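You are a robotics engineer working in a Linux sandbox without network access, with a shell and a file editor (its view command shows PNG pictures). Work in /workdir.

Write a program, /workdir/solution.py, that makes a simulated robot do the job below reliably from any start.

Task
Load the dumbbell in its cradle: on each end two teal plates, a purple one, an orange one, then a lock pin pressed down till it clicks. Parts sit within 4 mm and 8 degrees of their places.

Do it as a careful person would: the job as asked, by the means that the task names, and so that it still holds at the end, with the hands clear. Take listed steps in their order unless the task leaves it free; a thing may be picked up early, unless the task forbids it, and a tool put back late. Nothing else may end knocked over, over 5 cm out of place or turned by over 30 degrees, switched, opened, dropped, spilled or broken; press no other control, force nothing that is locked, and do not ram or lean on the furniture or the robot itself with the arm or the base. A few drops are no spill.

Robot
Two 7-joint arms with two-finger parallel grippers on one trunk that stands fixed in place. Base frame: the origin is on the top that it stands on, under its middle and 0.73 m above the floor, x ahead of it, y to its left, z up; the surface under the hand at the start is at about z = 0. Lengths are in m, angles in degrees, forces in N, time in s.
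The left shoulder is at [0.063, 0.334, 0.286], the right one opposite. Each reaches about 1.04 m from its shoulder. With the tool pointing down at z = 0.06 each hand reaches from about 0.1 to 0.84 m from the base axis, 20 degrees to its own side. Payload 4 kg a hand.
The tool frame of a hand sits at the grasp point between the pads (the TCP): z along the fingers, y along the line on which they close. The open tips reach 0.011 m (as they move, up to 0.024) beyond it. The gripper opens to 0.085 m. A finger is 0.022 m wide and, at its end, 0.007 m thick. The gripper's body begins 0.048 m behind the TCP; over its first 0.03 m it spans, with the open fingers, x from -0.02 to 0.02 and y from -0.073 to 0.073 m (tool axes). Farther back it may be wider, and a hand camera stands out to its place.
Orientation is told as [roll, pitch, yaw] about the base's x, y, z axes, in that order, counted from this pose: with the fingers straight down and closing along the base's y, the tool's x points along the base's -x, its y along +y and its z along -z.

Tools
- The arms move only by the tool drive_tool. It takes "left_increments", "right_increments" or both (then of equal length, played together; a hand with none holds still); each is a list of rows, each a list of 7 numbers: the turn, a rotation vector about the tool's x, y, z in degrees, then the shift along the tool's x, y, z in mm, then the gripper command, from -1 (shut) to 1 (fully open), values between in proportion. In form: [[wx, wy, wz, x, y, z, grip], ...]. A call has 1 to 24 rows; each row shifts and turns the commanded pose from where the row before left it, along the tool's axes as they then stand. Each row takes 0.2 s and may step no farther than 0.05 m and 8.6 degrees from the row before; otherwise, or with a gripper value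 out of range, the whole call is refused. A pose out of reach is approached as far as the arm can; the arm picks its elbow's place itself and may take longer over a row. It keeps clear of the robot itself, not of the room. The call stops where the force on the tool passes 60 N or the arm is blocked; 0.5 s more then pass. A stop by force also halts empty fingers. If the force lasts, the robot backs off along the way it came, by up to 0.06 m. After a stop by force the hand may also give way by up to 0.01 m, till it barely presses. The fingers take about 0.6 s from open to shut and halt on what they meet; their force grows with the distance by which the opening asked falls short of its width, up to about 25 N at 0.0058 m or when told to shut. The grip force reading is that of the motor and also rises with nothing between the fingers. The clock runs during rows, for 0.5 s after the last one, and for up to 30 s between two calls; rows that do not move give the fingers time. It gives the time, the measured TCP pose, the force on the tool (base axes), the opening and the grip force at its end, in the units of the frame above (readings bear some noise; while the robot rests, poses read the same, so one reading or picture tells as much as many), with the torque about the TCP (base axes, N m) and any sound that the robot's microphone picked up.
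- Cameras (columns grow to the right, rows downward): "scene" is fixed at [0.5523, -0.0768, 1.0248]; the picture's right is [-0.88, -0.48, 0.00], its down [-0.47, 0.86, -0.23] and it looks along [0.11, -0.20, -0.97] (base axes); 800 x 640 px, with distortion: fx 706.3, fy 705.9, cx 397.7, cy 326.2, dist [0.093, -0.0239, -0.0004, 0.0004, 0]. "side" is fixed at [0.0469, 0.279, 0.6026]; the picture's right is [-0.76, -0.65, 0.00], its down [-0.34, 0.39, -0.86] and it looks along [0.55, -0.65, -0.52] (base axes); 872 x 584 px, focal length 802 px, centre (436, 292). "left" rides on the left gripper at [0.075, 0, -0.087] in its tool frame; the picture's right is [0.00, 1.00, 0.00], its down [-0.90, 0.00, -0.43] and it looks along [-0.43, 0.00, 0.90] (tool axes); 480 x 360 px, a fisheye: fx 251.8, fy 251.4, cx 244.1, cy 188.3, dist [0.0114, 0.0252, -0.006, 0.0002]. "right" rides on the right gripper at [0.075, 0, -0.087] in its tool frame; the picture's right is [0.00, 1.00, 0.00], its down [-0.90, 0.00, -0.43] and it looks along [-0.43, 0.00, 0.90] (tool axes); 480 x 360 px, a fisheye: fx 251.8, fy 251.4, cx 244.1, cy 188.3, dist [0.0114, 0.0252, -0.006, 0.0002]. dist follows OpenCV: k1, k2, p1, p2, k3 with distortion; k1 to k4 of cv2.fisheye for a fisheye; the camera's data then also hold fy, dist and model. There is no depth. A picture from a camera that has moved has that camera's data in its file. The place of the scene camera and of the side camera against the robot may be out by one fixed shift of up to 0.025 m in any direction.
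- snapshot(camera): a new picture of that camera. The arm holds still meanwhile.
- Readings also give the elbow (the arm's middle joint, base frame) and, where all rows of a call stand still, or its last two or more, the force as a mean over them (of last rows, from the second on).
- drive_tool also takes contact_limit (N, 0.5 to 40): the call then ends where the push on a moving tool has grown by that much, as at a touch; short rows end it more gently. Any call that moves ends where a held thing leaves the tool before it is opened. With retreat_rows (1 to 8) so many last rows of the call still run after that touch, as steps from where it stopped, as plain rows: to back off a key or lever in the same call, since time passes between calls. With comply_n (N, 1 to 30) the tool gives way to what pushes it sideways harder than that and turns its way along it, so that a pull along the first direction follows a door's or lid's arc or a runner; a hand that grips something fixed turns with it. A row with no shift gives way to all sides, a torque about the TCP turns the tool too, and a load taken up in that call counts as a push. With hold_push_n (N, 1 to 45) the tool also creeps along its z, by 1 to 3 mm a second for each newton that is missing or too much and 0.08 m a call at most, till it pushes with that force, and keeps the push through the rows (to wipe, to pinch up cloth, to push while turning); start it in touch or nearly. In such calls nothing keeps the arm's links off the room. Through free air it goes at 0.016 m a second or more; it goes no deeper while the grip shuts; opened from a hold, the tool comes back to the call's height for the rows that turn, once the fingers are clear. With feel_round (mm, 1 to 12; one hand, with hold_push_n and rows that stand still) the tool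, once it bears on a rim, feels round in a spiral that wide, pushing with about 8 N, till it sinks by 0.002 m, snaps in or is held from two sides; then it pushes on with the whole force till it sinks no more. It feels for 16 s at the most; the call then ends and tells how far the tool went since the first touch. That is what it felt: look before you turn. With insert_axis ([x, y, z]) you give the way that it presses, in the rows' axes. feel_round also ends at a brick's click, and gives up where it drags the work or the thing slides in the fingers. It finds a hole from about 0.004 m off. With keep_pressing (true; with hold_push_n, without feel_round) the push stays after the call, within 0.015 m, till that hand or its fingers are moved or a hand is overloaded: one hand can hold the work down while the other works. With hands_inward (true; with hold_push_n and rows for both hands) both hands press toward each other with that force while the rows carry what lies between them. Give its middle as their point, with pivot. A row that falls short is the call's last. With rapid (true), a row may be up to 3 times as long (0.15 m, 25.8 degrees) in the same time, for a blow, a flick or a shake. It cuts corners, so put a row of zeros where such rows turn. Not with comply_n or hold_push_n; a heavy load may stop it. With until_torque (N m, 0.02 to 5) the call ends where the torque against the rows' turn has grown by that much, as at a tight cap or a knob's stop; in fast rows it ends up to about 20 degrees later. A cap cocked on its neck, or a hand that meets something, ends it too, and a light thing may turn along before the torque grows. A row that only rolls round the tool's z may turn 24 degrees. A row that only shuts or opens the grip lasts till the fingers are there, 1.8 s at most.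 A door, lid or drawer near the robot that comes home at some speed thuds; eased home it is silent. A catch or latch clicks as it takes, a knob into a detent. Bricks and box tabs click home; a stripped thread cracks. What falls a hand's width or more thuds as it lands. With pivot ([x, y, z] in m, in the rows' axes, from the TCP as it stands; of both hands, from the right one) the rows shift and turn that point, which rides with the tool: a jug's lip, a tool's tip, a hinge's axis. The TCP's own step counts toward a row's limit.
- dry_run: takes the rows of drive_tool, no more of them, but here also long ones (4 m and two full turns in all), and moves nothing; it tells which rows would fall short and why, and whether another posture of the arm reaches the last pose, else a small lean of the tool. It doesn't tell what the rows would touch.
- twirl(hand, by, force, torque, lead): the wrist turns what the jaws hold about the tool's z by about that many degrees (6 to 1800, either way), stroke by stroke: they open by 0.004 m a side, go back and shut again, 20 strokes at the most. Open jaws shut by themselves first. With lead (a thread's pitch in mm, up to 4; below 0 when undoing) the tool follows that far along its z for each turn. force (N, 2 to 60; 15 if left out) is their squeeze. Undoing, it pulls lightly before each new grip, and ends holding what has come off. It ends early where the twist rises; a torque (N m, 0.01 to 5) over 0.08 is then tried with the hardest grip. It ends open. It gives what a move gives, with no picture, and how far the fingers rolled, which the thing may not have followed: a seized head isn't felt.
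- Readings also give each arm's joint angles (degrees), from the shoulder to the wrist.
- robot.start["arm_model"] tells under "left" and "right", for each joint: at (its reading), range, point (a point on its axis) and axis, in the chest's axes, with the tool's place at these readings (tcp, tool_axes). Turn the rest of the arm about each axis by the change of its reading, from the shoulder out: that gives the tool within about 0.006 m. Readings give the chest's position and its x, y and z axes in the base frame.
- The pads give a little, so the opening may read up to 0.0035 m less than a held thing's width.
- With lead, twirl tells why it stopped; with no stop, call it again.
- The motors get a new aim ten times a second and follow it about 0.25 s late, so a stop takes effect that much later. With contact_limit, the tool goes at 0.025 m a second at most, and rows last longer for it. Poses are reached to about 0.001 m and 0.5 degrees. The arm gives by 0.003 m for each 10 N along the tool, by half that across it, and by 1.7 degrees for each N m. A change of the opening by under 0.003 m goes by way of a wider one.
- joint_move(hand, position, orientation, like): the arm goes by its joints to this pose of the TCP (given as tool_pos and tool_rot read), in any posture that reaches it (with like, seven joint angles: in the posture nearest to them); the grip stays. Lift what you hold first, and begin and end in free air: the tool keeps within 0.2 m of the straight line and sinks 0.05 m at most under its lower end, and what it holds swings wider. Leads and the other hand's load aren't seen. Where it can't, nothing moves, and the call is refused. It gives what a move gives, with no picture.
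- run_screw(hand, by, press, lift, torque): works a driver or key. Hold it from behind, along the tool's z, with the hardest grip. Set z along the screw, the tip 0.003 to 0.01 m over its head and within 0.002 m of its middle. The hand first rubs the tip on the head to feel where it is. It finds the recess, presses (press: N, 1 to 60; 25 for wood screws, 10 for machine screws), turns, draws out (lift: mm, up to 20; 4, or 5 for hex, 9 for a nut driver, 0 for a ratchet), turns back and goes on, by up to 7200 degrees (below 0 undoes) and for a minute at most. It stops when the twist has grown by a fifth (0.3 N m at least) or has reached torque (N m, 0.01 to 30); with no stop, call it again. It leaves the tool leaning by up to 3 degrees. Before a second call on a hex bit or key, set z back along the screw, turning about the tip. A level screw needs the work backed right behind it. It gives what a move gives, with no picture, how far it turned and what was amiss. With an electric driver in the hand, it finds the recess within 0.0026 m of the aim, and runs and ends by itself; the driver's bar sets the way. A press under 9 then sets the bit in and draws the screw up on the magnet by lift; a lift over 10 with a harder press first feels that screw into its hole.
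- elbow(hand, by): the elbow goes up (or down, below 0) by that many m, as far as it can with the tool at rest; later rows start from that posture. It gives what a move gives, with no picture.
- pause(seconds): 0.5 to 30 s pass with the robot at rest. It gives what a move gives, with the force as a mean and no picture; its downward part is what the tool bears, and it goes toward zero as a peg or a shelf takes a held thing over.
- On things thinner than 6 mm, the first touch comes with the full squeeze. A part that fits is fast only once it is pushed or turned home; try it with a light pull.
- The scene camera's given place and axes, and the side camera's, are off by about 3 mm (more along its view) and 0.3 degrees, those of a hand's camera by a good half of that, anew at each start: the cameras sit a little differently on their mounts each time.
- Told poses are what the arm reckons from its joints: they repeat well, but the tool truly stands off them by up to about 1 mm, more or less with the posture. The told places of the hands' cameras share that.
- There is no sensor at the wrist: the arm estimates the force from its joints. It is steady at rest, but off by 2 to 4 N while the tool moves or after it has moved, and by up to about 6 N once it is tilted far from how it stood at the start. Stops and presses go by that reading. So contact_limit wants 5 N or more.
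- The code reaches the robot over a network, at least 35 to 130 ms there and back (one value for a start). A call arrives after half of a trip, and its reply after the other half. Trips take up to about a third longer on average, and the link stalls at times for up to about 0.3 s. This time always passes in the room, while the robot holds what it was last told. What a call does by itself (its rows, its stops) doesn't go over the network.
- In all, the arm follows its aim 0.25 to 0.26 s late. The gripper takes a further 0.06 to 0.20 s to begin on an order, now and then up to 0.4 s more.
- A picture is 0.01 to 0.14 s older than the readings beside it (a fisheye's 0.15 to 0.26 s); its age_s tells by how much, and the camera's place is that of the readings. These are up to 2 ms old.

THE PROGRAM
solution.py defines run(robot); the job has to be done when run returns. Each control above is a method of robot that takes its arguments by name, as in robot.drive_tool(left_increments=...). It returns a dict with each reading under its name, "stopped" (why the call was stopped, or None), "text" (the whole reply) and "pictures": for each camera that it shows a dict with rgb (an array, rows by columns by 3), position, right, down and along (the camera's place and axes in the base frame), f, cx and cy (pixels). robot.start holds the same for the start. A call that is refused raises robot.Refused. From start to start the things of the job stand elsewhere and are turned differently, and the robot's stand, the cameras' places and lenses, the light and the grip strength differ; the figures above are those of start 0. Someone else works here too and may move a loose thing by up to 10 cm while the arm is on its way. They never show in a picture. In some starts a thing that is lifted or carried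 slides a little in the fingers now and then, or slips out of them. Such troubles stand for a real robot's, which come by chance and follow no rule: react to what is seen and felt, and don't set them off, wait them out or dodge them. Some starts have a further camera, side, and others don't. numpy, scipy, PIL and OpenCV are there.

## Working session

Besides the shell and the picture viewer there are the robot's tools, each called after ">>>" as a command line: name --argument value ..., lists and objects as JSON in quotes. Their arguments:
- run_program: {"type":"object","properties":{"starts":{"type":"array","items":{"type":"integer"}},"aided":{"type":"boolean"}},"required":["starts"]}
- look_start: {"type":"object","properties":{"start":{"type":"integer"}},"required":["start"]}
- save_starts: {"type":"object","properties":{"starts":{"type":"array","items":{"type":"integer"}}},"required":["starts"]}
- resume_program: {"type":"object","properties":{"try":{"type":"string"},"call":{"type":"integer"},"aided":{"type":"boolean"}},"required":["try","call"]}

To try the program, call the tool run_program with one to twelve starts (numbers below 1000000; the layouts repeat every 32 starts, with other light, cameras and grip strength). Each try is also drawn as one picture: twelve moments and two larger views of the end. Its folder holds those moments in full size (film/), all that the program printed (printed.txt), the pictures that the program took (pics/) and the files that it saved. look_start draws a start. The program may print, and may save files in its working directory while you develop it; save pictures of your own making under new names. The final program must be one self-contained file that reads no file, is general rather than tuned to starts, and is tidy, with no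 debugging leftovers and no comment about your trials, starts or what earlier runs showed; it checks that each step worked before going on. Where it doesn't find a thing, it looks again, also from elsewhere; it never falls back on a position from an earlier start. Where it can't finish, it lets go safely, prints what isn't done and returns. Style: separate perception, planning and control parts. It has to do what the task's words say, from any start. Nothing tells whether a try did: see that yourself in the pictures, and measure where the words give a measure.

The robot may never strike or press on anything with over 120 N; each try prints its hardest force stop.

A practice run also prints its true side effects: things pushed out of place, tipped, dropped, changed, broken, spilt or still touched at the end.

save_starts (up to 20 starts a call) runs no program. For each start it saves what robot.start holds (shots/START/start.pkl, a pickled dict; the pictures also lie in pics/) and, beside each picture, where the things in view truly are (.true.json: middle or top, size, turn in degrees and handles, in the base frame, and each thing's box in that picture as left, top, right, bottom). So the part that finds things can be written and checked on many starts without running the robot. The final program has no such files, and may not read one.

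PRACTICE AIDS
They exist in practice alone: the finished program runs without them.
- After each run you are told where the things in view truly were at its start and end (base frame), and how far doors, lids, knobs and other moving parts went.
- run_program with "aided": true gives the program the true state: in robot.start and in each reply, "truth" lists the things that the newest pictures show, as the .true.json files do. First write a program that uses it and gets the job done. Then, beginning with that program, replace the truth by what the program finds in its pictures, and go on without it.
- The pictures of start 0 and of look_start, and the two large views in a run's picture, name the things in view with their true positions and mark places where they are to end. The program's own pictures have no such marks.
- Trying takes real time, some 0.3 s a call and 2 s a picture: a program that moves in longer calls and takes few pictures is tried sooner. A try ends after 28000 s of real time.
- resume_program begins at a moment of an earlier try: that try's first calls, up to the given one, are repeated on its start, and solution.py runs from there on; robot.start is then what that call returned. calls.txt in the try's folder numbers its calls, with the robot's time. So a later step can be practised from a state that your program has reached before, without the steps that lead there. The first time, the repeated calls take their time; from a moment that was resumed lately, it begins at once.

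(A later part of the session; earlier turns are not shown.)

```bash
cd /workdir; cat src/45_scene.py src/47_dumbbell.py src/50_reach.py
```

```text
# ======================================================================================
# Perception, part 3: what is where on the bench
# ======================================================================================

# The things of the job in the order in which they are looked for: how many there are, and
# the least rating and the least agreement with the outline at which one counts as found.
KIT = {"cradle": (1, 0.6, 0.3), "rack": (2, 0.75, 0.3), "teal": (4, 0.4, 0.5), "purple": (2, 0.35, 0.5),
       "orange": (2, 0.3, 0.45), "bar": (1, 0.6, 0.33), "rest": (1, 0.4, 0.58), "pin": (2, 0.45, 0.5)}
LEAST_OUTLINE = 12


def darkness(views, others, centres, normals, step):
    """Summed over the views: how much darker each centre is than the surface a step to either side."""
    total = np.zeros(len(centres))
    for view in views:
        facing = np.clip(((unit(view.eye - centres) * normals).sum(1) - 0.3) / 0.4, 0, 1)
        seen = view.sees(centres, [*others, *view.blockers])
        left, middle, right = (View.sample(view.map("light"), view.project(centres + side * step))
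                               for side in (-1, 0, 1))
        total += seen * facing * (np.clip(np.minimum(left, right) - middle, -0.05, 0.6) - 0.04)
    return total


def hole_roll(bar, views, others):
    """The least turn about its axis that brings the bar's pin holes to where the views show them.

    None if they show no holes.
    """
    rolls = np.arange(-180, 180, 3.0)
    ups = np.array([turn(bar.axis, roll) @ bar.frame[:3, 2] for roll in rolls])
    dark = sum(darkness(views, others, bar.position + end * PIN_HOLE * bar.axis + SLEEVE_RADIUS * ups,
                        ups, 6 * MM * bar.axis) for end in ENDS)
    dark = ndimage.gaussian_filter1d(dark + np.roll(dark, len(rolls) // 2), 2, mode="wrap")
    return wrapped(rolls[dark.argmax()], 180) if dark.max() > 0.4 else None


def unevenness(bar, views, others):
    """How uneven the sides and the bottoms of the bar's blocks look.

    They are plain if the bar's frame is the right way up; if not, they show a chamfer or the lettering.
    """
    total = 0.0
    for view, end in itertools.product(views, ENDS):
        xs, side, bottom = end * np.linspace(36, 46, 8), np.linspace(-4, 12, 9), np.linspace(-4, 4, 7)
        for normal, face in ((Y, lattice(xs, [14], side)), (-Y, lattice(xs, [-14], side)),
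                             (-Z, lattice(xs, bottom, [-14]))):
            points = apply(bar.frame, face)
            facing = unit(view.eye - points.mean(0)) @ bar.frame[:3, :3] @ normal
            seen = view.sees(points, [*others, *view.blockers])
            if facing > 0.6 and seen.mean() > 0.7:
                light = View.sample(view.map("light"), view.project(points[seen]))
                total += np.minimum(np.abs(light - np.median(light)), 0.2).mean() - 0.04
    return total


def read_direction(rack, views):
    """Turns the rack's frame round if the hole in its block shows at the other end."""
    ends = apply(rack.frame, RACK_HOLE * [[1, 1, 1], [-1, 1, 1]])
    dark = darkness(views, [], ends, np.array([Z, Z]), 7 * MM * rack.frame[:3, 1])
    if dark[1] > dark[0] + 0.8:
        rack.frame = turned(rack.frame, Z, 180)


def pocket(rack, slot, colour):
    """The frame of a plate that stands in this slot of the rack."""
    return rack.frame @ pose([slot * MM, 0, RACK_FLOOR + PLATE_RADIUS[colour]])


def is_upright(pin):
    return angle_between(pin.axis, -Z) < 30


def mated(first, second):
    """Whether one of the two passes through the other, or lies in its notches."""
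    pair = {"plate" if thing.kind in PLATE_RADIUS else thing.kind: thing for thing in (first, second)}
    if pair.keys() == {"rack", "pin"}:
        return (angle_between(pair["pin"].axis, -Z) < 20
                and np.hypot(*(apply(pair["rack"].frame, RACK_HOLE) - pair["pin"].position)[:2]) < 7 * MM)
    return "bar" in pair and len(pair) == 2 and "rack" not in pair


def usual_leeway(thing, shift, angle):
    """The freedom of a thing whose height is known already."""
    if thing.kind in ("cradle", "rack", "rest"):
        return leeway([shift, shift, 0], [0, 0, angle])
    if thing.kind == "bar":
        return leeway([shift, shift, 0.3], [0, 0.3, angle], axes_along(thing.axis))
    return leeway([shift, shift, 0.3], [1, 1, angle])


def displace(things, frame):
    """Moves the things as one, so that the first comes into the frame."""
    motion = frame @ np.linalg.inv(things[0].frame)
    for thing in things:
        thing.frame = motion @ thing.frame


class Scene:
    """The things found so far."""

    def __init__(self):
        self.things = []
        self.clicked = []               # the pins that were pressed home
        self.top_odds = {}              # for a bar: how much speaks for its frame being the right way up

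    def of(self, *kinds):
        return [thing for thing in self.things if thing.kind in kinds]

    def one(self, kind):
        return self.of(kind)[0]

    def without(self, *things):
        return [thing for thing in self.things if thing not in things]

    def missing(self):
        return [kind for kind, (count, _, _) in KIT.items() if len(self.of(kind)) < count]

    def confirm(self, thing, views, allowed=None, guesses=None, load=(), lenience=0.0):
        """Refits the thing, from its own frame or the best of some guesses; its load moves along.

        True if the views show it about there, False if they don't, None if it is out of their sight.
        """
        allowed = usual_leeway(thing, 3, 4) if allowed is None else allowed
        others, found, least = self.without(thing), [], KIT[thing.kind][2] - lenience
        for frame in guesses or [thing.frame]:
            trial = thing.at(frame)
            fit([trial], views, [allowed], others)
            share, length = agreement(trial, views, others)
            if length >= LEAST_OUTLINE and share >= least:
                found.append(((share - 0.25) * length, trial.frame))
        if not found:
            share, length = agreement(thing, views, others)
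            return None if length < LEAST_OUTLINE else bool(share >= least)
        displace([thing, *load], max(found, key=lambda entry: entry[0])[1])
        return True

    def confirm_held(self, thing, tool, views):
        """Refits a thing that is in the fingers, where it may have slid down or swung."""
        axes = axes_from(tool[:3, 1], Z)
        sideways = 0.5 if thing.kind == "pin" else 1.5          # a pin is too small to show its distance
        guesses = [shifted(thing.frame, -slide * MM * axes[:, 1]) for slide in (0, 8, 16, 24)]
        return self.confirm(thing, views, leeway([sideways, 6, 0.5], [0.5, 0.5, 5], axes), guesses, lenience=0.15)

    def examine_bar(self, views):
        """Refits the bar in all its freedoms. Returns whether it is clear by now where its top is."""
        bar = self.one("bar")
        others = self.without(bar)
        self.confirm(bar, views, leeway(4, [0, 3, 3], bar.frame[:3, :3]))
        roll = hole_roll(bar, views, others)
        if roll is None:
            return False
        bar.frame = turned(bar.frame, bar.axis, roll)
        both = [bar.at(turned(bar.frame, bar.axis, half)) for half in (0, 180)]
        for trial in both:
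            fit([trial], views, [leeway(0.3, [10, 0, 0], trial.frame[:3, :3])], others, (4, 3, 2))
        odds = self.top_odds.get(bar, 0) + unevenness(both[1], views, others) - unevenness(both[0], views, others)
        odds += Dumbbell(self).top_odds_by_height()
        bar.frame, self.top_odds[bar] = both[int(odds < 0)].frame, abs(odds)
        return abs(odds) > 0.25

    def _overlaps(self, thing, depth=3.5 * MM):
        """Whether the thing would stand in the bench or in another thing."""
        points = thing.skin
        for other in self.without(thing):
            distances = other.distances(points, MM)
            deep = (distances < -depth).any()
            wide = thing.kind != "pin" and (distances < -MM).sum() > len(points) / 12
            if (deep or wide) and not mated(thing, other):
                return True
            if other.kind == thing.kind and np.linalg.norm(other.position - thing.position) < 8 * MM:
                return True
        return points[:, 2].min() < -depth

    def _likely_places(self, kind):
        """Frames in which a thing of this kind would be at home."""
        racks, ends = self.of("rack"), list(itertools.product(self.of("bar"), ENDS))
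        if kind == "pin":
            mouths = [apply(rack.frame, RACK_HOLE) for rack in racks]
            mouths += [apply(bar.frame, pin_mouth(end)) + rise * Z for bar, end in ends for rise in PIN_RISES]
            return [pose(mouth + PIN_HEAD / 2 * Z, axes_along(-Z)) for mouth in mouths]
        if kind in PLATE_RADIUS:
            return ([pocket(rack, slot, kind) for rack in racks for slot in RACK_SLOTS]
                    + [bar.frame @ pose([end * along, 0, -PLATE_SAG]) for bar, end in ends
                       for along in np.arange(plate_place(0), BAR_END, 6 * MM)])
        if kind == "bar":
            return [shifted(cradle.frame, SEAT_HEIGHT * Z) for cradle in self.of("cradle")]
        return []

    def _fitted(self, kind, frame, views, at_home):
        """The thing fitted from this frame on, and how well it agrees with the views."""
        thing = make(kind, frame)
        if at_home or POSTURES[kind][2] is STANDING:
            allowed = usual_leeway(thing, 4, 4)
        else:
            allowed = leeway(5, [0, 4, 4], frame[:3, :3]) if kind == "bar" else leeway(5, 12)
        fit([thing], views, [allowed], self.things)
        if kind == "rack":
            read_direction(thing, views)
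        if kind == "cradle" and thing.axis[0] < 0:
            thing.frame = turned(thing.frame, Z, 180)
        share, length = agreement(thing, views, self.things)
        possible = length >= LEAST_OUTLINE and not self._overlaps(thing)
        return thing, share * possible, (share - 0.5) * length if possible else -np.inf

    def _pin_variants(self, frame, search):
        """The same head with its shaft pointing in the likeliest directions."""
        frames = np.array([pose(frame[:3, 3], axes) for axes in attitudes((0, 30, -90, 90), 360, 15)])
        chosen = []
        for variant in frames[np.argsort(-search.rate("pin", frames))]:
            if (len(chosen) < 6 and all(angle_between(variant[:3, 0], other[:3, 0]) > 35 for other in chosen)
                    and not self._overlaps(make("pin", variant), 7 * MM)):
                chosen.append(variant)
        return chosen or [frame]

    def _find(self, kind, views, search):
        count, least_rating, least_share = KIT[kind]
        for at_home in (True, False):
            wanted = count - len(self.of(kind))
            if not wanted:
                return
            if at_home:
                offers = [(frame, search.rate(kind, frame[None])[0]) for frame in self._likely_places(kind)]
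            else:
                offers = [(frame, rating) for frame, rating in search.candidates(kind, 12)
                          if kind == "pin" or not self._overlaps(make(kind, frame), 7 * MM)][:wanted + 3]
            found = []
            for frame, rating in offers:
                if rating >= least_rating:
                    frames = self._pin_variants(frame, search) if kind == "pin" and not at_home else [frame]
                    thing, share, _ = max((self._fitted(kind, variant, views, at_home) for variant in frames),
                                          key=lambda result: result[2])
                    found.append((share + rating / 2, share, thing))
            for _, share, thing in sorted(found, key=lambda entry: -entry[0]):
                if len(self.of(kind)) < count and share >= least_share and not self._overlaps(thing):
                    self.things.append(thing)
                    search.add(thing)

    def calibrate(self, views):
        """Corrects the camera's place by the things whose heights are known."""
        known = self.of("cradle", "rack") + [plate for plate in self.of(*PLATE_RADIUS) if self.rack_of(plate)]
        fit(known, views, [usual_leeway(thing, 3, 2) for thing in known], self.things, (5, 3, 2), leeway(2, 0.2))

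    def rack_of(self, thing):
        """The rack in whose pocket or block the thing stands, if any."""
        for rack in self.of("rack"):
            homes = ([apply(rack.frame, RACK_HOLE) + PIN_HEAD / 2 * Z] if thing.kind == "pin" else
                     [pocket(rack, slot, thing.kind)[:3, 3] for slot in RACK_SLOTS])
            if np.linalg.norm(homes - thing.position, axis=1).min() < 8 * MM:
                return rack
        return None

    def riders(self, rack):
        """The plates and pins that the rack carries."""
        return [thing for thing in self.of("pin", *PLATE_RADIUS)
                if (np.abs(apply(inverse(rack.frame), thing.position)) < rack.shape.high)[:2].all()]

    def update(self, views, low, high):
        """Drops the things that the views contradict, and looks for the missing ones in an area."""
        first = not self.things
        gone, fixed = [], self.of("cradle")
        if self.of("bar") and (dumbbell := Dumbbell(self)).seated:
            fixed += [dumbbell.bar, *dumbbell.parts()]
            gone += dumbbell.refit(views, dumbbell.outer_parts())
        gone += [thing for thing in self.without(*fixed) if self.confirm(thing, views) is False]
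        self.things = self.without(*gone)
        if not self.missing():
            return
        search = Search(views, low, high)
        for thing in self.things:
            search.add(thing)
        for kind in KIT:
            self._find(kind, views, search)
            if first and self.things and kind in ("cradle", "teal", "orange"):
                self.calibrate(views)
class Dumbbell:
    """How far the dumbbell is put together, read from the scene."""

    def __init__(self, scene):
        self.scene, self.cradle, self.bar = scene, scene.one("cradle"), scene.one("bar")
        self.offset = apply(inverse(self.cradle.frame), self.bar.position) - SEAT_HEIGHT * Z
        self.roll = angle_between(self.bar.frame[:3, 2], Z)
        self.in_cradle = (np.abs(self.offset) < 12 * MM).all() and abs(self.bar.axis @ self.cradle.axis) > 0.99
        self.seated = self.in_cradle and self.roll < 8 and (np.abs(self.offset) < 3.5 * MM).all()

    def top_odds_by_height(self):
        """The notches take the bar only with its top up; upside down it stays high on them."""
        if not self.in_cradle or abs(wrapped(self.roll, 180)) > 10 or 3 * MM < self.offset[2] < 6.5 * MM:
            return 0
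        return 10 if (self.offset[2] < 5 * MM) == (self.roll < 90) else -10

    def _local(self, thing):
        return apply(inverse(self.bar.frame), thing.position)

    def plates(self, end):
        """The plates on this end, from the collar outwards."""
        places = {plate: self._local(plate) * [end, 1, 1] for plate in self.scene.of(*PLATE_RADIUS)}
        return sorted((plate for plate, (x, y, z) in places.items() if 0 < x < BAR_END and np.hypot(y, z) < 8 * MM),
                      key=lambda plate: places[plate][0])

    def in_order(self, end):
        colours = tuple(plate.kind for plate in self.plates(end))
        return colours == LOADING_ORDER[:len(colours)]

    def looseness(self, end):
        """How far the outermost plate stands off its place."""
        plates = self.plates(end)
        return end * self._local(plates[-1])[0] - plate_place(len(plates) - 1) if plates else 0.0

    def is_tight(self, end):
        holds_pin_up = self.pin(end) and self.pin_rise(end) > 12 * MM
        return self.looseness(end) < (0.8 if holds_pin_up else 2) * MM

    def _pin_offset(self, pin, end):
        return self._local(pin) - pin_mouth(end) - PIN_HEAD / 2 * Z

    def pin(self, end):
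        """The pin that stands in this end's hole, if any."""
        return next((pin for pin in self.scene.of("pin") if is_upright(pin)
                     and (np.abs(self._pin_offset(pin, end)) < [5 * MM, 5 * MM, PIN_SHAFT]).all()), None)

    def pin_rise(self, end):
        return self._pin_offset(self.pin(end), end)[2]

    def is_locked(self, end):
        return self.pin(end) in self.scene.clicked and self.pin_rise(end) < 2.5 * MM

    def parts(self):
        return [part for end in ENDS for part in (*self.plates(end), self.pin(end)) if part]

    def square_up(self):
        """Gives a seated bar the pose that the notches leave it, and centres the notches on it."""
        if self.seated:
            self.cradle.frame = self.cradle.frame @ pose([0, self.offset[1], 0])
            if self.bar.axis @ self.cradle.axis < 0:
                self.bar.frame = turned(self.bar.frame, Z, 180)
            displace([self.bar, *self.parts()], self._seat())

    def _seat(self):
        seat = self.cradle.frame @ pose([self.offset[0], 0, SEAT_HEIGHT])
        return seat if seat[:3, 0] @ self.bar.axis > 0 else turned(seat, Z, 180)

    def outer_parts(self):
        """The parts that show well: the pins, and the last plate on each end."""
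        return [part for end in ENDS for part in (*self.plates(end)[-1:], self.pin(end)) if part]

    def refit(self, views, parts):
        """Refits the seated bar and some parts on it. Returns those that the views contradict."""
        axes = self.bar.frame[:3, :3]
        verdicts = [self.scene.confirm(self.bar, views, leeway([1.5, 0.4, 0], 0, axes), [self._seat()], self.parts())]
        for part in parts:
            along = self._local(part)[0]
            if part.kind == "pin":
                guesses = [pose(pin_mouth(np.sign(along)) + (PIN_HEAD / 2 + rise) * Z, axes_along(-Z))
                           for rise in PIN_RISES]
                allowed = leeway([0.2, 0.2, 1], [1, 1, 0], axes)
            else:
                guesses, allowed = [pose([along, 0, -PLATE_SAG])], leeway([2, 0.1, 0], [0, 0.5, 0.5], axes)
            verdicts.append(self.scene.confirm(part, views, allowed, [self.bar.frame @ guess for guess in guesses]))
        return [thing for thing, verdict in zip([self.bar, *parts], verdicts) if verdict is False]
# ======================================================================================
# Planning, part 1: what the arm can reach
# ======================================================================================

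DOWN = np.diag([-1.0, 1.0, -1.0])
FULL_OPENING = 0.085
CAMERA_PLACE = np.array([0.075, 0.0, -0.087])
CAMERA_SIGHT = unit([-0.43, 0.0, 0.90])


def downward(yaw, lean=(0, 0, 0)):
    """Tool axes: fingers down at this yaw, then leant by a rotation vector (degrees)."""
    return Rotation.from_rotvec(lean, degrees=True).as_matrix() @ turn(Z, yaw) @ DOWN


def lean_of(tool):
    return angle_between(-Z, tool[..., :3, 2])


def viewpoint(target, axes, distance):
    """The tool pose from which the hand's camera has the target in the middle of its picture."""
    return pose(target - axes @ (CAMERA_PLACE + distance * CAMERA_SIGHT), axes)


class Reach:
    """The arm as a shoulder, an elbow that is up and a wrist."""

    def __init__(self, start, hand):
        model = start["arm_model"][hand]
        chest = pose(start["chest position"], np.array(start["chest axes"]).T)
        joints = apply(chest, model["point"])
        self.shoulder = np.r_[joints[0, :2], joints[1, 2]]
        self.upper = np.linalg.norm(joints[3] - joints[1])
        self.fore = np.linalg.norm(joints[5] - joints[3])
        self.hand = np.linalg.norm(apply(chest, model["tcp"]) - joints[5])
        self.limits = np.abs(model["range"]).max(1)
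        self.longest = self.upper + self.fore - 9 * MM

    def span(self, tool):
        """From the shoulder to the wrist."""
        return tool[..., :3, 3] - self.hand * tool[..., :3, 2] - self.shoulder

    def effort(self, tools):
        """How awkward each pose is: about 0 with the fingers down at middle range, infinite out of reach."""
        span = self.span(tools)
        length, outward = np.linalg.norm(span, axis=-1, keepdims=True), unit(span)
        cosine = np.clip((self.upper ** 2 + length ** 2 - self.fore ** 2) / (2 * self.upper * length), -1, 1)
        upper = self.upper * (cosine * outward + np.sqrt(1 - cosine ** 2) * unit(Z - outward[..., 2:] * outward))
        fore, fingers, length = span - upper, tools[..., :3, 2], length[..., 0]
        roll = np.maximum(*(angle_between(np.cross(a, b), tools[..., :3, 1]) for a, b in ((fingers, fore), (span, Z))))
        allowed = ((length < self.longest) & (angle_between(upper, fore) < self.limits[3] - 8)
                   & (angle_between(fore, fingers) < self.limits[5] - 4) & (roll < self.limits[6] - 30))
        effort = ((lean_of(tools) / 25) ** 2 + (np.maximum(length - self.longest + 0.04, 0) / 0.02) ** 2
                  + np.maximum(0.35 - length, 0) / 0.03 + (roll / 130) ** 8 - 0.2 * tools[..., 1, 0])
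        return np.where(allowed, effort, np.inf)

    def allows(self, tools):
        return np.isfinite(self.effort(np.asarray(tools))).all()

    def within(self, tool, most=40):
        """The pose, leant as little as it takes to bring it into reach."""
        span = self.span(tool)
        way = np.sign(np.linalg.norm(span) - 0.7 * self.longest)
        leant = (turned(tool, np.cross(span, Z), way * lean) for lean in range(most + 1))
        return next(filter(self.allows, leant), tool)

    def backed(self, tool, distance):
        """The pose drawn back along the fingers."""
        return self.within(shifted(tool, -distance * tool[:3, 2]))

    def _lean_and_yaw(self, tool):
        """The inverse of `downward`, with the yaw counted within the last joint's range."""
        lean = unit(np.cross(-Z, tool[:3, 2])) * lean_of(tool)
        level = Rotation.from_rotvec(-lean, degrees=True).as_matrix() @ tool[:3, :3] @ DOWN
        middle = bearing(self.span(tool)) + 180
        return lean, middle + wrapped(bearing(level[:, 0]) - middle)

    def path(self, waypoints, step, swing=8.0):
        """Poses along straight lines, close enough to be rows; the wrist never rolls past its end."""
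        poses = []
        for start, end in zip(waypoints, waypoints[1:]):
            (lean0, yaw0), (lean1, yaw1) = self._lean_and_yaw(start), self._lean_and_yaw(end)
            if abs(wrapped(yaw1 - yaw0)) < 20:
                yaw1 = yaw0 + wrapped(yaw1 - yaw0)
            shift = end[:3, 3] - start[:3, 3]
            angle = abs(yaw1 - yaw0) + np.linalg.norm(lean1 - lean0)
            count = int(np.ceil(max(np.linalg.norm(shift) / step, angle / swing, 1e-9)))
            poses += [pose(start[:3, 3] + share * shift,
                           downward(yaw0 + share * (yaw1 - yaw0), lean0 + share * (lean1 - lean0)))
                      for share in np.arange(1, count + 1) / count]
        return poses
```

```bash
cd /workdir; cat src/52_grasps.py src/54_planner.py
```

```text
# ======================================================================================
# Planning, part 2: how things are gripped and where they go
# ======================================================================================

FINGER_HALF_WIDTH = 11 * MM
RELEASE_PLAY = 7 * MM
CHORD_OFFSET = 14.5 * MM


@dataclasses.dataclass(eq=False)
class Grasp:
    stance: np.ndarray                  # the tool in the thing's frame as it lies
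    hold: np.ndarray                    # the same once the pads have closed
    width: float
    opening: float
    cost: float

    def holding(self, thing, tool):
        """The grasp for the thing as it now sits in the tool."""
        hold = inverse(thing.frame) @ tool
        return dataclasses.replace(self, stance=hold, hold=hold)


def pinches(thing, centre, closing, approach, width, seats, cost=0.0, settled=None):
    """Grasps whose pads close along one direction while the fingers point along another.

    A seat is: how far (mm) the pads' middle stands beside the centre, how far their tips reach
    past it, and a cost. `settled` is the frame into which the closing pads tip the thing.
    """
    settled = thing.frame if settled is None else settled
    for (side, depth, seat_cost), flip in itertools.product(seats, (1, -1)):
        axes = axes_from(approach, flip * closing)
        tool = pose(centre + axes @ [flip * side * MM, 0, depth * MM - finger_reach(width)], axes)
        stance, hold = inverse(thing.frame) @ tool, inverse(settled) @ tool
        swing = 2 * np.linalg.norm(stance[:3, 3] - hold[:3, 3])
        for play, play_cost in ((15 * MM, 0), (9 * MM, 1)):
            yield Grasp(stance, hold, width, min(width + play + swing, FULL_OPENING), cost + seat_cost + play_cost)


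def corner_pinches(thing, closing, lean, width, places):
    """Grasps from above, leant about the closing direction, that bring a corner of the pads low.

    A place is: how far (mm) that corner lies under the thing's middle, how far ahead of it, and a cost.
    """
    up = unit(Z - closing[2] * closing)
    sine, cosine = np.sin(np.radians(lean)), np.cos(np.radians(lean))
    corner = np.sign(lean) * FINGER_HALF_WIDTH / MM
    seats = [(dip * sine - corner - ahead * cosine, dip * cosine + ahead * sine, cost) for dip, ahead, cost in places]
    return pinches(thing, thing.position, closing, sine * np.cross(closing, up) - cosine * up, width, seats)


def face_grasps(plate):
    """By the faces, clear of the bore.

    The pads straighten a plate that leans a little, which frees it in its pocket, or tip it to reach it.
    """
    radius, lean = PLATE_RADIUS[plate.kind], 90 - angle_between(plate.axis, Z)
    straightening = lean if abs(lean) < 14 else 0
    seats = [(0, -14.5, 0)] + [(0, overlap - radius / MM, 4) for overlap in (17, 11) if radius / MM - overlap > 17]
    for tip in (0, -5, 5):
        settled = turned(plate.frame, np.cross(Z, plate.axis), straightening + tip, plate.position - radius * Z)
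        axis = settled[:3, 0]
        for spin in range(-50, 51, 10):
            yield from pinches(plate, settled[:3, 3], axis, turn(axis, spin) @ -axes_along(axis)[:, 2],
                               PLATE_THICKNESS[plate.kind], seats, abs(tip) / 2, settled)


def rim_grasps(plate):
    """Across the rim. A plate that is wider than the hand opens is taken across a chord."""
    radius, half = PLATE_RADIUS[plate.kind], PLATE_THICKNESS[plate.kind] / MM / 2
    flat = abs(plate.axis[2]) > 0.95
    level = unit(np.cross(axes_along(plate.axis)[:, 2] if flat else Z, plate.axis))
    for closing in (turn(plate.axis, spin) @ level for spin in (range(0, 360, 15) if flat else (0, 180))):
        if 2 * radius < FULL_OPENING:
            dips = [(half - 2.7, 9), (half - 1.4, 8)] if flat else [(9, 8)]
            for lean in (0, 25, 35, 45):
                yield from corner_pinches(plate, closing, lean, 2 * radius, [(dip, 0, cost) for dip, cost in dips])
        elif flat:
            yield from corner_pinches(plate, closing, 25, 2 * np.sqrt(radius ** 2 - CHORD_OFFSET ** 2),
                                      [(half - 1.4, CHORD_OFFSET / MM + 4, 8)])


def plate_grasps(plate):
    return itertools.chain(face_grasps(plate) if abs(plate.axis[2]) < 0.85 else (), rim_grasps(plate))


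def bar_grasps(bar):
    """By the handle, from any side of it, or else by one of the square blocks."""
    seats = [(side, depth, cost + abs(side) / 9) for side in (0, -9, 9, -18, 18)
             for depth, cost in ((16, 0), (11, 0.5), (7.5, 1.5), (5, 3))]
    for spin in range(-65, 66, 5):
        _, across, up = (turn(bar.axis, spin) @ axes_along(bar.axis)).T
        yield from pinches(bar, bar.position, across, -up, 2 * HANDLE_RADIUS, seats)
    for along, quarter in itertools.product((-35, 35, -38, 38), range(4)):
        _, across, up = (turn(bar.axis, 90 * quarter) @ bar.frame[:3, :3]).T
        if up[2] > 0.8:
            yield from pinches(bar, bar.position + along * MM * bar.axis, across, -up, BAR_BLOCK, [(0, 9, 6)])


def pin_grasps(pin):
    """An upright pin by its head; a lying one lengthwise, or by its head with the corners of the pads."""
    if is_upright(pin):
        seats = [(side, depth, cost) for side in (-4.5, 4.5) for depth, cost in ((11, 0), (5.5, 0.5))]
        for yaw, lean in itertools.product(range(0, 180, 15), (0, -15, 15)):
            closing = turn(pin.axis, yaw) @ pin.frame[:3, 1]
            yield from pinches(pin, pin.position, closing, turn(closing, lean) @ pin.axis, 2 * PIN_RADIUS, seats)
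        return
    down = -axes_along(pin.axis)[:, 2]
    for middle, width, depth, cost in ((PIN_SHAFT / 2, PIN_HEAD + PIN_SHAFT, 6, 2), (0, PIN_HEAD, -4, 5)):
        yield from pinches(pin, pin.position + middle * pin.axis, pin.axis, down, width,
                           [(side, depth, cost + abs(side) / 5) for side in (0, -5, 5, -8, 8)])
    for roll, lean in itertools.product((0, -15, 15, -30, 30), (-15, 0, 15, 30, 40, 50)):
        closing = turn(pin.axis, roll) @ axes_along(pin.axis)[:, 1]
        places = [(dip, ahead, 6 - dip + abs(ahead) / 3 + abs(roll) / 15) for dip in (6, 3.5) for ahead in (0, -4, 4)]
        yield from corner_pinches(pin, closing, lean, 2 * PIN_RADIUS, places)


def rack_grasps(rack):
    """By the block at its end."""
    for lean in (0, -15, 15, -30, 30):
        yield from pinches(rack, apply(rack.frame, RACK_HOLE) - 12 * MM * Z, rack.frame[:3, 1],
                           turn(rack.frame[:3, 1], lean) @ -Z, RACK_BLOCK, [(0, 9, 0), (0, 3, 1)])


def grasps_for(thing):
    return {"bar": bar_grasps, "pin": pin_grasps, "rack": rack_grasps}.get(thing.kind, plate_grasps)(thing)


class Berth:
    """Where a thing goes: the seats that will do, and the way in, in the frame of a host.

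    lead: how far before its seat the thing is lined up; slack: how far short of its seat the hand may
    plan to let go; grace: how much shorter still will do if the way in is blocked, at a push of `force`.
    """

    def __init__(self, host, seats, inward, lead, slack, grace=MM, force=8):
        self.host, self.seats, self.inward = host, np.array(seats), np.asarray(inward, float)
        self.lead, self.slack, self.grace, self.force = lead, slack, grace, force

    def frame(self, seat, short=0.0):
        return self.host.frame @ shifted(seat, -short * self.inward)

    def resting(self, seat, short):
        """Where a thing comes to rest that is let go short of its seat."""
        if self.host.kind != "bar":
            return self.frame(seat)
        return shifted(self.frame(seat, short), -PLATE_SAG * abs(self.inward[0]) * Z)


def spun(position, directions, step):
    """Frames at a position with x along each direction, at all spins about it."""
    return [pose(position, turn(direction, spin) @ axes_along(direction))
            for direction in directions for spin in range(0, 360, step)]


def cradle_berth(cradle, rolls=(0,)):
    """The cradle's notches. A bar that is rolled sits higher in them."""
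    rise = 7 * MM if any(rolls) else 0
    seats = [pose((SEAT_HEIGHT + rise) * Z, turn(Z, yaw) @ turn(X, roll)) for yaw in (0, 180) for roll in rolls]
    return Berth(cradle, seats, -Z, 28 * MM, 10 * MM - rise / 2)


def sleeve_berth(bar, end, index):
    """A plate's place. Its bore has the play to go on a little askew, which lets the hand reach farther."""
    middle, thickness = plate_place(index), PLATE_THICKNESS[LOADING_ORDER[index]]
    room = BAR_END - middle
    directions = [side * turn(Y, tilt) @ X for tilt in ((0, -3.5) if end > 0 else (0,)) for side in (1, -1)]
    return Berth(bar, spun(end * middle * X, directions, 10), -end * X,
                 room + thickness / 2 + 9 * MM, room - thickness / 2 - 3 * MM, force=15)


def hole_berth(bar, end):
    """Short of the catch: a push on that would rock the bar and shake the plates loose."""
    rise = 10 * MM
    return Berth(bar, spun(pin_mouth(end) + (PIN_HEAD / 2 + rise) * Z, [-Z], 15), -Z,
                 PIN_SHAFT - rise + 8 * MM, 3 * MM, grace=8 * MM)


def block_berth(rack):
    return Berth(rack, spun(RACK_HOLE + PIN_HEAD / 2 * Z, [-Z], 15), -Z, PIN_SHAFT + 8 * MM, 15 * MM)


def bench_berth(seats):
    return Berth(BENCH, seats, -Z, 25 * MM, 4 * MM)
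# ======================================================================================
# Planning, part 3: motions that keep clear of everything
# ======================================================================================

Placement = namedtuple("Placement", "berth seat short")
Transfer = namedtuple("Transfer", "thing grasp placement")
Haul = namedtuple("Haul", "rack grasp goal")
# A push from start to end, which should take the thing to its home.
Stroke = namedtuple("Stroke", "thing home opening start end force")

HOVER, RETREAT, LIFT, HEADROOM = 70 * MM, 60 * MM, 30 * MM, 12 * MM
TRAVEL_MARGIN = 16 * MM
SLIDE_ROOM = 20 * MM                # under a carried thing, which may slide down in the fingers
STEEPEST_LEAN = 66
STRADDLE_OPENING = 28 * MM
SHOVE_OVERRUN, SHOVE_FORCE = 2 * MM, 18
PRESS_OVERRUN, PRESS_FORCE = 12 * MM, 35

# The room behind the cradle in which the leaflet leans, in the cradle's frame.
BACKDROP = Shape([prism((-420, 420), [(-42, 0), (-217, 270), (-400, 270), (-400, 0)])])


@functools.lru_cache(maxsize=None)
def hand_skin(gap_mm):
    return np.vstack([gripper_shape(gap_mm).skin, WRIST.skin])


class Planner:
    """Plans among a set of things. Close work keeps the margin; chance varies the choices."""

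    def __init__(self, reach, things, margin, chance=lambda: 0.0):
        self.reach, self.things, self.margin, self.chance = reach, list(things), margin, chance
        backdrops = [Thing("backdrop", BACKDROP, thing.frame) for thing in things if thing.kind == "cradle"]
        self.obstacles = {obstacle: obstacle.bounds for obstacle in (BENCH, *backdrops, *things)}
        self.grasps = functools.lru_cache(None)(lambda thing: list(grasps_for(thing)))
        self.can_grip = functools.lru_cache(None)(self._can_grip)

    def supposing(self, gone=(), added=()):
        things = [thing for thing in self.things if thing not in gone]
        return Planner(self.reach, [*things, *added], self.margin, self.chance)

    def _touched(self, points, margin, ignored=()):
        """The obstacles that come nearer to the points than the margin."""
        coordinates = np.ascontiguousarray(points.T)
        for obstacle, (low, high) in self.obstacles.items():
            if obstacle not in ignored:
                near = np.ones(len(points), bool)
                for values, least, most in zip(coordinates, low - margin, high + margin):
                    near &= (values > least) & (values < most)
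                if near.any() and obstacle.clearance(points[near], margin + MM) < margin:
                    yield obstacle

    def _sweeps(self, skin, frames, margin, ignored=()):
        """Whether the points keep the margin in all the frames."""
        return not any(any(self._touched(apply(frame, skin), margin, ignored)) for frame in frames)

    def _passes(self, opening, *waypoints, ignored=()):
        """Whether the hand can go straight from pose to pose in close work."""
        tools = [waypoints[0], *self.reach.path(waypoints, 10 * MM)]
        return self.reach.allows(waypoints) and self._sweeps(hand_skin(round(opening / MM)), tools, self.margin, ignored)

    def route(self, start, end, opening, load=None):
        """Waypoints up, across and down, as low as is safe. The load is a thing in the tool frame."""
        skin = hand_skin(round(opening / MM))
        skin = skin if load is None else np.vstack([skin, load.skin])
        beside = [list(self._touched(apply(tool, skin), MM)) for tool in (start, end)]
        for height in np.arange(max(start[2, 3], end[2, 3]), 0.42, 15 * MM):
            ends = [self.reach.within(shifted(tool, (height - tool[2, 3]) * Z)) for tool in (start, end)]
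            across = [ends[0], *map(self.reach.within, self.reach.path(ends, 40 * MM))]
            margin = np.clip(np.linalg.norm(ends[1][:3, 3] - ends[0][:3, 3]) / 2, MM, TRAVEL_MARGIN)
            tools = [*ends, *self.reach.path(across, 20 * MM)]
            legs = [self.reach.path(leg, 10 * MM) for leg in ((start, ends[0]), (end, ends[1]))]
            if (self.reach.allows(across[1:]) and self._sweeps(skin, tools, margin)
                    and (load is None or self._sweeps(load.skin, pose(-SLIDE_ROOM * Z) @ tools, margin / 2))
                    and all(self._sweeps(skin, leg, MM, near) for leg, near in zip(legs, beside))):
                return [*across, end]
        return None

    def _can_grip(self, thing, grasp):
        tool = thing.frame @ grasp.stance
        return (self._passes(grasp.width, tool, ignored=[thing]) and self._passes(grasp.opening, tool)
                and self._passes(grasp.opening, tool, self.reach.backed(tool, HOVER)))

    def lifted(self, tool):
        return self.reach.within(shifted(tool, LIFT * Z))

    def _is_vacant(self, thing, berth, seat):
        """Whether the thing itself can slide into the seat."""
        frames = [berth.frame(seat, short) for short in np.arange(3 * MM, berth.lead + 5 * MM, 5 * MM)]
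        others = [obstacle for obstacle in self.obstacles if obstacle.kind in ("backdrop", berth.host.kind)]
        return self._sweeps(thing.shape.skin, frames, 0, [thing, *others])

    def placement(self, thing, grasp, berth, seat):
        """How far the hand can take the thing into the seat and still let go; None if not far enough."""
        def tool(short):
            return berth.frame(seat, short) @ grasp.hold

        opening = min(grasp.width + RELEASE_PLAY, FULL_OPENING)
        if not self._passes(grasp.width, tool(berth.slack), tool(berth.lead), ignored=[thing]):
            return None
        for short in np.arange(0, berth.slack + MM / 2, MM):
            if self._passes(opening, tool(short), ignored=[thing]):
                clear = self._passes(opening, tool(short), self.reach.backed(tool(short), RETREAT), ignored=[thing])
                return Placement(berth, seat, short) if clear else None
        return None

    def transfer(self, thing, berth, held=None):
        """The easiest way to take the thing to the berth, or None. It may be held in some grasp already."""
        if not self._is_vacant(thing, berth, berth.seats[0]):
            return None
        grasps = [held] if held else self.grasps(thing)
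        stances, holds = np.array([(grasp.stance, grasp.hold) for grasp in grasps]).swapaxes(0, 1)
        places = berth.host.frame @ berth.seats @ holds[:, None]
        lined_up = pose(-berth.lead * berth.host.frame[:3, :3] @ berth.inward) @ places
        costs = self.reach.effort(thing.frame @ stances) + [grasp.cost + self.chance() for grasp in grasps]
        costs = costs[:, None] + np.maximum(self.reach.effort(places), self.reach.effort(lined_up))
        costs[lean_of(places) > STEEPEST_LEAN] = np.inf
        while np.isfinite(costs.min()):
            chosen, seat = np.unravel_index(costs.argmin(), costs.shape)
            grasp = grasps[chosen]
            if not (held or self.can_grip(thing, grasp)):
                costs[chosen] = np.inf
                continue
            placement = self.placement(thing, grasp, berth, berth.seats[seat])
            if placement and self.carry(thing, grasp, self.lifted(thing.frame @ grasp.stance), placement):
                return Transfer(thing, grasp, placement)
            costs[(np.abs(places - places[chosen, seat]) < [0.03, 0.03, 0.03, 3 * MM]).all((2, 3))] = np.inf
        return None

    def carry(self, thing, grasp, start, placement):
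        """The route of a held thing to a little above where it is lined up."""
        berth = placement.berth
        end = self.reach.within(shifted(berth.frame(placement.seat, berth.lead) @ grasp.hold, HEADROOM * Z))
        return self.supposing([thing]).route(start, end, grasp.width, thing.at(inverse(grasp.hold)))

    def haul(self, rack, riders, goal):
        """Slides a rack, with what stands in it, straight to the goal."""
        shift = goal[:3, 3] - rack.position
        frames = [pose(share * shift) for share in np.linspace(0, 1, 13)[1:]]
        points = np.vstack([thing.skin for thing in (rack, *riders)])
        if not self._sweeps(points, frames, self.margin, [BENCH, rack, *riders]):
            return None
        for grasp in sorted(grasps_for(rack), key=lambda g: g.cost + self.reach.effort(rack.frame @ g.stance)):
            start, end = rack.frame @ grasp.stance, goal @ grasp.stance
            if (self.can_grip(rack, grasp)
                    and self._passes(grasp.opening, start, end, self.reach.backed(end, RETREAT),
                                     ignored=[rack, *riders])):
                return Haul(rack, grasp, goal)
        return None

    def _clearest(self, pairs, opening, ignored):
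        """The easiest of some straight strokes that the hand can make."""
        for start, end in sorted(pairs, key=lambda pair: self.reach.effort(pair[0]) + self.chance()):
            if self._passes(opening, self.reach.backed(start, HOVER), start, end, ignored=ignored):
                return start, end
        return None

    def shove(self, dumbbell, end):
        """Pushes the plates of one end home with the sides of the fingers, astride the sleeve.

        A bar that stands out to this end is pushed on till it is in the middle of the cradle.
        """
        bar, plates = dumbbell.bar, dumbbell.plates(end)
        home, loose = plate_place(len(plates) - 1), dumbbell.looseness(end)
        behind = PLATE_THICKNESS[plates[-1].kind] / 2 + FINGER_HALF_WIDTH
        pairs = []
        for spin, flip in itertools.product(range(-40, 41, 10), (1, -1)):
            axes = turn(X, spin) @ axes_from(-Z, flip * Y)
            astride = pose(axes @ [0, 0, 7 * MM - finger_reach(STRADDLE_OPENING)], axes)
            start, stop = (bar.frame @ shifted(astride, end * (middle + behind) * X)
                           for middle in (home + max(loose, 0) + 9 * MM, home))
            pairs.append((self.reach.within(start, 4), stop))
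        stroke = self._clearest(pairs, STRADDLE_OPENING, plates)
        overrun = SHOVE_OVERRUN + np.clip(end * dumbbell.offset[0], 0, 3 * MM)
        return stroke and Stroke(plates[-1], shifted(plates[-1].frame, -end * loose * bar.axis), STRADDLE_OPENING,
                                 stroke[0], shifted(stroke[1], -end * overrun * bar.axis), SHOVE_FORCE)

    def press(self, dumbbell, end):
        """Presses a pin down with the tips of the shut fingers, clear of the plates."""
        bar, pin, rise = dumbbell.bar, dumbbell.pin(end), dumbbell.pin_rise(end)
        top = pin_mouth(end) + PIN_HEAD * Z + end * 4.5 * MM * X
        pairs = []
        for spin, flip in itertools.product((0, -8, 8, -16, 16), (1, -1)):
            axes = turn(X, spin) @ axes_from(-Z, flip * Y)
            pairs.append([bar.frame @ pose(top + above * Z - finger_reach(0) * axes[:, 2], axes)
                          for above in (max(rise, 5 * MM) + 8 * MM, 0)])
        stroke = self._clearest(pairs, 0.0, [pin])
        return stroke and Stroke(pin, shifted(pin.frame, -rise * Z), 0.0,
                                 stroke[0], shifted(stroke[1], -PRESS_OVERRUN * Z), PRESS_FORCE)

    def vantage(self, target, yaw, slant, distance):
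        """A clear pose from which the camera looks at the target, slanted towards its own side."""
        for less, farther in itertools.product((0, 8, 16, 24), (0, 0.04, 0.08)):
            axes = downward(yaw)
            axes = turn(axes[:, 1], angle_between(Z, CAMERA_SIGHT) - slant + less) @ axes
            for lean in range(0, 45, 5):
                outward = turn(np.cross(target - self.reach.shoulder, Z), lean)
                tool = viewpoint(target, outward @ axes, distance + farther)
                if self.reach.allows(tool):
                    if self._sweeps(hand_skin(round(FULL_OPENING / MM)), [tool], TRAVEL_MARGIN):
                        return tool
                    break
        return None
```

```bash
cd /workdir; cat src/56_agenda.py src/60_arm.py
```

```text
# ======================================================================================
# Planning, part 4: what to do next
# ======================================================================================

MARGINS = (2.5 * MM, 1.2 * MM, 0.0)


class Agenda:
    """Chooses the next step from the state of the scene."""

    def __init__(self, reach, scene):
        self.reach, self.scene = reach, scene
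        self.rack_homes = []
        self.steps_taken = self.setbacks = 0
        self._random = np.random.default_rng(0)

    def planner(self, margin=MARGINS[0]):
        return Planner(self.reach, self.scene.things, margin, lambda: min(self.setbacks, 3) * self._random.random())

    def next_step(self):
        """The first step that can be done, with as wide a margin as possible; None if there is none."""
        self.steps_taken += 1
        steps = (step for margin in MARGINS for step in self._options(self.planner(margin)))
        return next(filter(None, steps), None)

    def way_back(self, thing, grasp, origin):
        """Where to put a held thing that cannot go on: a pin into a rack's block, else where it came from."""
        berths = [*(self._free_blocks(thing) if thing.kind == "pin" else ()), bench_berth([origin])]
        plans = (self.planner(margin).transfer(thing, berth, grasp) for berth in berths for margin in MARGINS)
        return next(filter(None, plans), None)

    def note_haul(self, rack):
        """Remembers where a rack stood before it was first hauled."""
        if all(rack is not self._rack_from(home) for home in self.rack_homes):
            self.rack_homes.append(rack.frame)

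    def undone(self):
        """What is still to do, in words."""
        if not (self.scene.of("cradle") and self.scene.of("bar")):
            return ["the bar or its cradle was not found, so nothing could be checked"]
        dumbbell = Dumbbell(self.scene)
        left = [] if dumbbell.seated else ["the bar is not seated in the cradle"]
        for end, name in ENDS.items():
            if lacking := LOADING_ORDER[len(dumbbell.plates(end)):]:
                left.append(f"the {name} end lacks plates ({', '.join(lacking)})")
            if not dumbbell.in_order(end) or not dumbbell.is_tight(end):
                left.append(f"the plates on the {name} end are not in their places")
            if not dumbbell.is_locked(end):
                left.append(f"the {name} end is not locked")
        return left + ["a rack is not back in its place" for _ in self._strayed_racks()]

    def _options(self, planner):
        dumbbell = Dumbbell(self.scene)
        if not all(map(dumbbell.in_order, ENDS)):
            return
        for end in ENDS:
            if not dumbbell.is_tight(end):
                yield planner.shove(dumbbell, end)
                return
        loose_pins = [pin for pin in self.scene.of("pin") if pin not in map(dumbbell.pin, ENDS)]
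        fewest = min(len(dumbbell.plates(end)) for end in ENDS)
        if fewest < len(LOADING_ORDER):
            for pin in loose_pins:
                if (np.abs(apply(inverse(dumbbell.cradle.frame), pin.position)[:2]) < (0.165, 0.075)).all():
                    yield from self._parking(planner, pin)
            if dumbbell.seated:
                yield from self._clearing_for(self._loading, planner, loose_pins)
            else:
                yield from self._clearing_for(self._seating, planner, loose_pins)
            return
        for end, pin in itertools.product(ENDS, loose_pins):
            if not dumbbell.pin(end) and is_upright(pin):
                yield planner.transfer(pin, hole_berth(dumbbell.bar, end))
        for pin in loose_pins:
            yield from self._parking(planner, pin)
        for end in ENDS:
            if dumbbell.pin(end) and not dumbbell.is_locked(end):
                yield planner.press(dumbbell, end)
        for rack, home in self._strayed_racks():
            yield planner.haul(rack, self.scene.riders(rack), home)

    def _clearing_for(self, options, planner, pins):
        """The options; failing those, the parking of a pin that stands in their way."""
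        yield from options(planner)
        for gone in (*([pin] for pin in pins), pins):
            if any(options(planner.supposing(gone))):
                for pin in gone:
                    yield from self._parking(planner, pin)

    def _seating(self, planner):
        """The bar into the cradle: a quarter turn at a time if it is rolled, by way of a freer place if hemmed in."""
        dumbbell = Dumbbell(self.scene)
        bar, berths = dumbbell.bar, [cradle_berth(dumbbell.cradle)]
        if dumbbell.roll > (100 if dumbbell.in_cradle else 30):
            berths.append(cradle_berth(dumbbell.cradle, (-90, 90)))
        for berth in berths:
            yield planner.transfer(bar, berth)
        level = turn(np.cross(Z, bar.axis), 90 - angle_between(bar.axis, Z)) @ bar.frame[:3, :3]
        for spot, yaw in itertools.product(self._free_spots(bar, COLLAR_RADIUS), range(0, 360, 45)):
            moved = bar.at(pose(spot, turn(Z, yaw - bearing(bar.axis)) @ level))
            aside = planner.transfer(bar, bench_berth([moved.frame]))
            if aside and any(planner.supposing([bar], [moved]).transfer(moved, berth) for berth in berths):
                yield aside

    def _loading(self, planner):
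        """The next plate onto the lighter end; if it cannot go there at once, it is first put handier."""
        dumbbell = Dumbbell(self.scene)
        end = min(ENDS, key=lambda end: len(dumbbell.plates(end)))
        index = len(dumbbell.plates(end))
        berth = sleeve_berth(dumbbell.bar, end, index)
        entry = berth.frame(berth.seats[0], berth.lead)[:3, 3]
        plates = sorted((plate for plate in self.scene.of(LOADING_ORDER[index]) if plate not in dumbbell.parts()),
                        key=lambda plate: np.linalg.norm(plate.position - entry))
        for plate in plates:
            yield planner.transfer(plate, berth)
            if not self.scene.rack_of(plate):
                yield from self._standing_up(planner, plate, berth)
        for plate in plates:
            if self.scene.rack_of(plate):
                yield from self._fetching(planner, self.scene.rack_of(plate), plate, berth)

    def _standing_up(self, planner, plate, berth):
        """A plate that fell badly is stood on its rim at a free spot, from where it can go to the berth."""
        for spot in self._free_spots(plate, PLATE_RADIUS[plate.kind]):
            stood = [plate.at(pose(spot, turn(Z, yaw))) for yaw in range(0, 180, 30)]
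            ways = [side * trial.axis for trial in stood for side in (1, -1)
                    if planner.supposing([plate], [trial]).transfer(trial, berth)]
            if ways:
                yield planner.transfer(plate, bench_berth(spun(spot, ways, 15)))

    def _fetching(self, planner, rack, plate, berth):
        """Hauls of a rack, shortest first, after which the plate is well within reach."""
        riders = self.scene.riders(rack)
        nearer = rack.axis * np.sign(rack.axis @ (self.reach.shoulder - rack.position))
        for spare, distance, skew in itertools.product((12 * MM, 3 * MM), np.arange(20, 131, 10) * MM, (0, -20, 20)):
            way = turn(Z, skew) @ nearer
            short = planner.supposing([rack, *riders], [thing.at(shifted(thing.frame, (distance - spare) * way))
                                                        for thing in (rack, *riders) if thing is not plate])
            moved = plate.at(shifted(plate.frame, (distance - spare) * way))
            if short.supposing(added=[moved]).transfer(moved, berth):
                yield planner.haul(rack, riders, shifted(rack.frame, distance * way))

    def _parking(self, planner, pin):
        """The pin into the block of a rack; if it lies badly for that, to a free spot first."""
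        if self.scene.rack_of(pin) or not any(planner.can_grip(pin, grasp) for grasp in planner.grasps(pin)):
            return
        berths = self._free_blocks(pin)
        for berth in berths:
            yield planner.transfer(pin, berth)
        if not is_upright(pin):
            spot = self._free_spots(pin, PIN_RADIUS)[0]
            ways = [heading(degrees) for degrees in range(0, 360, 45)]
            for way in sorted(ways, key=lambda way: angle_between(way, pin.axis)):
                laid = pin.at(pose(spot, axes_along(way)))
                if any(planner.supposing([pin], [laid]).transfer(laid, berth) for berth in berths):
                    yield planner.transfer(pin, bench_berth(spun(spot, [way], 15)))

    def _free_blocks(self, pin):
        """The berths for the pin in the racks that carry no other pin, the nearest first."""
        racks = [rack for rack in self.scene.of("rack")
                 if all(thing.kind != "pin" or thing is pin for thing in self.scene.riders(rack))]
        racks.sort(key=lambda rack: np.linalg.norm(rack.position - self.reach.shoulder))
        return [block_berth(rack) for rack in racks]

    def _free_spots(self, thing, height):
        """A few places over the bench, beside the cradle, that have much room round them."""
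        spots = apply(self.scene.one("cradle").frame,
                      lattice((*range(-260, -179, 20), 180, 200), range(0, 121, 20), [height / MM]))
        room = [min(other.clearance(spot[None], 70 * MM) for other in self.scene.without(thing)) for spot in spots]
        chosen = []
        for spot in spots[np.argsort(0.02 * np.linalg.norm(spots - thing.position, axis=1) - room)]:
            if all(np.linalg.norm(spot - other) > 55 * MM for other in (thing.position, *chosen)):
                chosen.append(spot)
        return chosen[:3]

    def _rack_from(self, home):
        return min(self.scene.of("rack"), key=lambda rack: np.linalg.norm(rack.position - home[:3, 3]))

    def _strayed_racks(self):
        """The racks that were hauled away, each with the frame that it came from."""
        for home in self.rack_homes:
            rack = self._rack_from(home)
            if np.linalg.norm(rack.position - home[:3, 3]) > 12 * MM:
                yield rack, pose(home[:3, 3], rack.frame[:3, :3])
# ======================================================================================
# Control, part 1: one arm
# ======================================================================================

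class Trouble(Exception):
    """A step did not go as planned."""


def between(start, end, share):
    return start @ twist_pose(share * pose_twist(inverse(start) @ end))


class Arm:
    """Moves one hand in the base frame. `aim` is the pose last commanded."""

    MAX_ROWS = 24

    def __init__(self, robot, hand):
        self.robot, self.hand = robot, hand
        self.reply = robot.start
        self.reach = Reach(robot.start, hand)
        self.camera = Camera()
        self.aim = self.tool
        self.opening = self.gap

    def _read(self, name):
        return np.array(self.reply[f"{self.hand}_{name}"], float)

    @property
    def tool(self):
        axes = Rotation.from_euler("xyz", self._read("tool_rot"), degrees=True).as_matrix()
        return pose(self._read("tool_pos"), axes @ DOWN)

    @property
    def gap(self):
        return float(self._read("finger_gap"))

    @property
    def heard_click(self):
        return any(sound in str(self.reply.get("heard")) for sound in ("snap", "click"))

    def _row(self, start, end):
        twist = pose_twist(inverse(start) @ end)
        command = np.clip(2 * self.opening / FULL_OPENING - 1, -1, 1)
        return [float(value) for value in (*np.degrees(twist[3:]), *(twist[:3] / MM), command)]

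    def _aim_after_stop(self, poses):
        """A stop leaves the aim on the rows' line, as far along as the tool got."""
        tool = self.tool
        passed = [between(start, end, share) for start, end in zip(poses, poses[1:])
                  for share in np.linspace(0, 1, 26)]
        nearest = min(passed, key=lambda frame: np.linalg.norm(frame[:3, 3] - tool[:3, 3]))
        off, askew = separation(nearest, tool)
        return nearest if off < 3 * MM and askew < 2 else tool

    def _drive(self, poses, **options):
        """Drives through the poses, one row each. Returns why it stopped early, or None."""
        for first in range(0, len(poses), self.MAX_ROWS):
            batch = [self.aim, *poses[first:first + self.MAX_ROWS]]
            rows = [self._row(start, end) for start, end in zip(batch, batch[1:])]
            self.reply = self.robot.drive_tool(**{f"{self.hand}_increments": rows}, **options)
            if self.reply["stopped"]:
                self.aim = self._aim_after_stop(batch)
                return self.reply["stopped"]
            self.aim = batch[-1]
        return None

    def move(self, *waypoints, step=30 * MM, rest=0):
        """Moves through free air, then stands still for some rows."""
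        poses = self.reach.path([self.aim, *waypoints], step)
        if not rest and all(np.allclose(frame, self.aim, atol=1e-4) for frame in poses):
            return
        stopped = self._drive(poses + poses[-1:] * rest)
        if stopped:
            raise Trouble(f"the {self.hand} arm was stopped: {stopped}")
        off, askew = separation(self.tool, self.aim)
        if off > 8 * MM or askew > 4:
            self.aim = self.tool
            raise Trouble(f"the {self.hand} arm fell short by {off / MM:.0f} mm and {askew:.0f} degrees")

    def feel(self, *waypoints, force, step=5 * MM):
        """Moves slowly till it meets that force. Returns how far short of the last waypoint it ended."""
        way = [self.aim, *waypoints]
        self._drive(self.reach.path(way, step, swing=3), contact_limit=force)
        return (way[-1] - self.tool)[:3, 3] @ unit((way[-1] - way[-2])[:3, 3])

    def set_opening(self, opening):
        self.opening = min(opening, FULL_OPENING)
        self._drive([self.aim])

    def raise_elbow(self):
        self.reply = self.robot.elbow(hand=self.hand, by=0.2)

    def trim(self):
        """At rest, takes up half of the lag between aim and tool; the rest is friction, which varies."""
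        self.aim = between(self.aim, self.tool, 0.5)

    def look(self):
        """A picture from the hand's camera; the arm has to be at rest."""
        self.trim()
        picture = self.robot.snapshot(camera=self.hand)["pictures"][self.hand]
        return View(picture, self.camera, [Thing("gripper", gripper_shape(round(self.gap / MM)), self.tool)])
```

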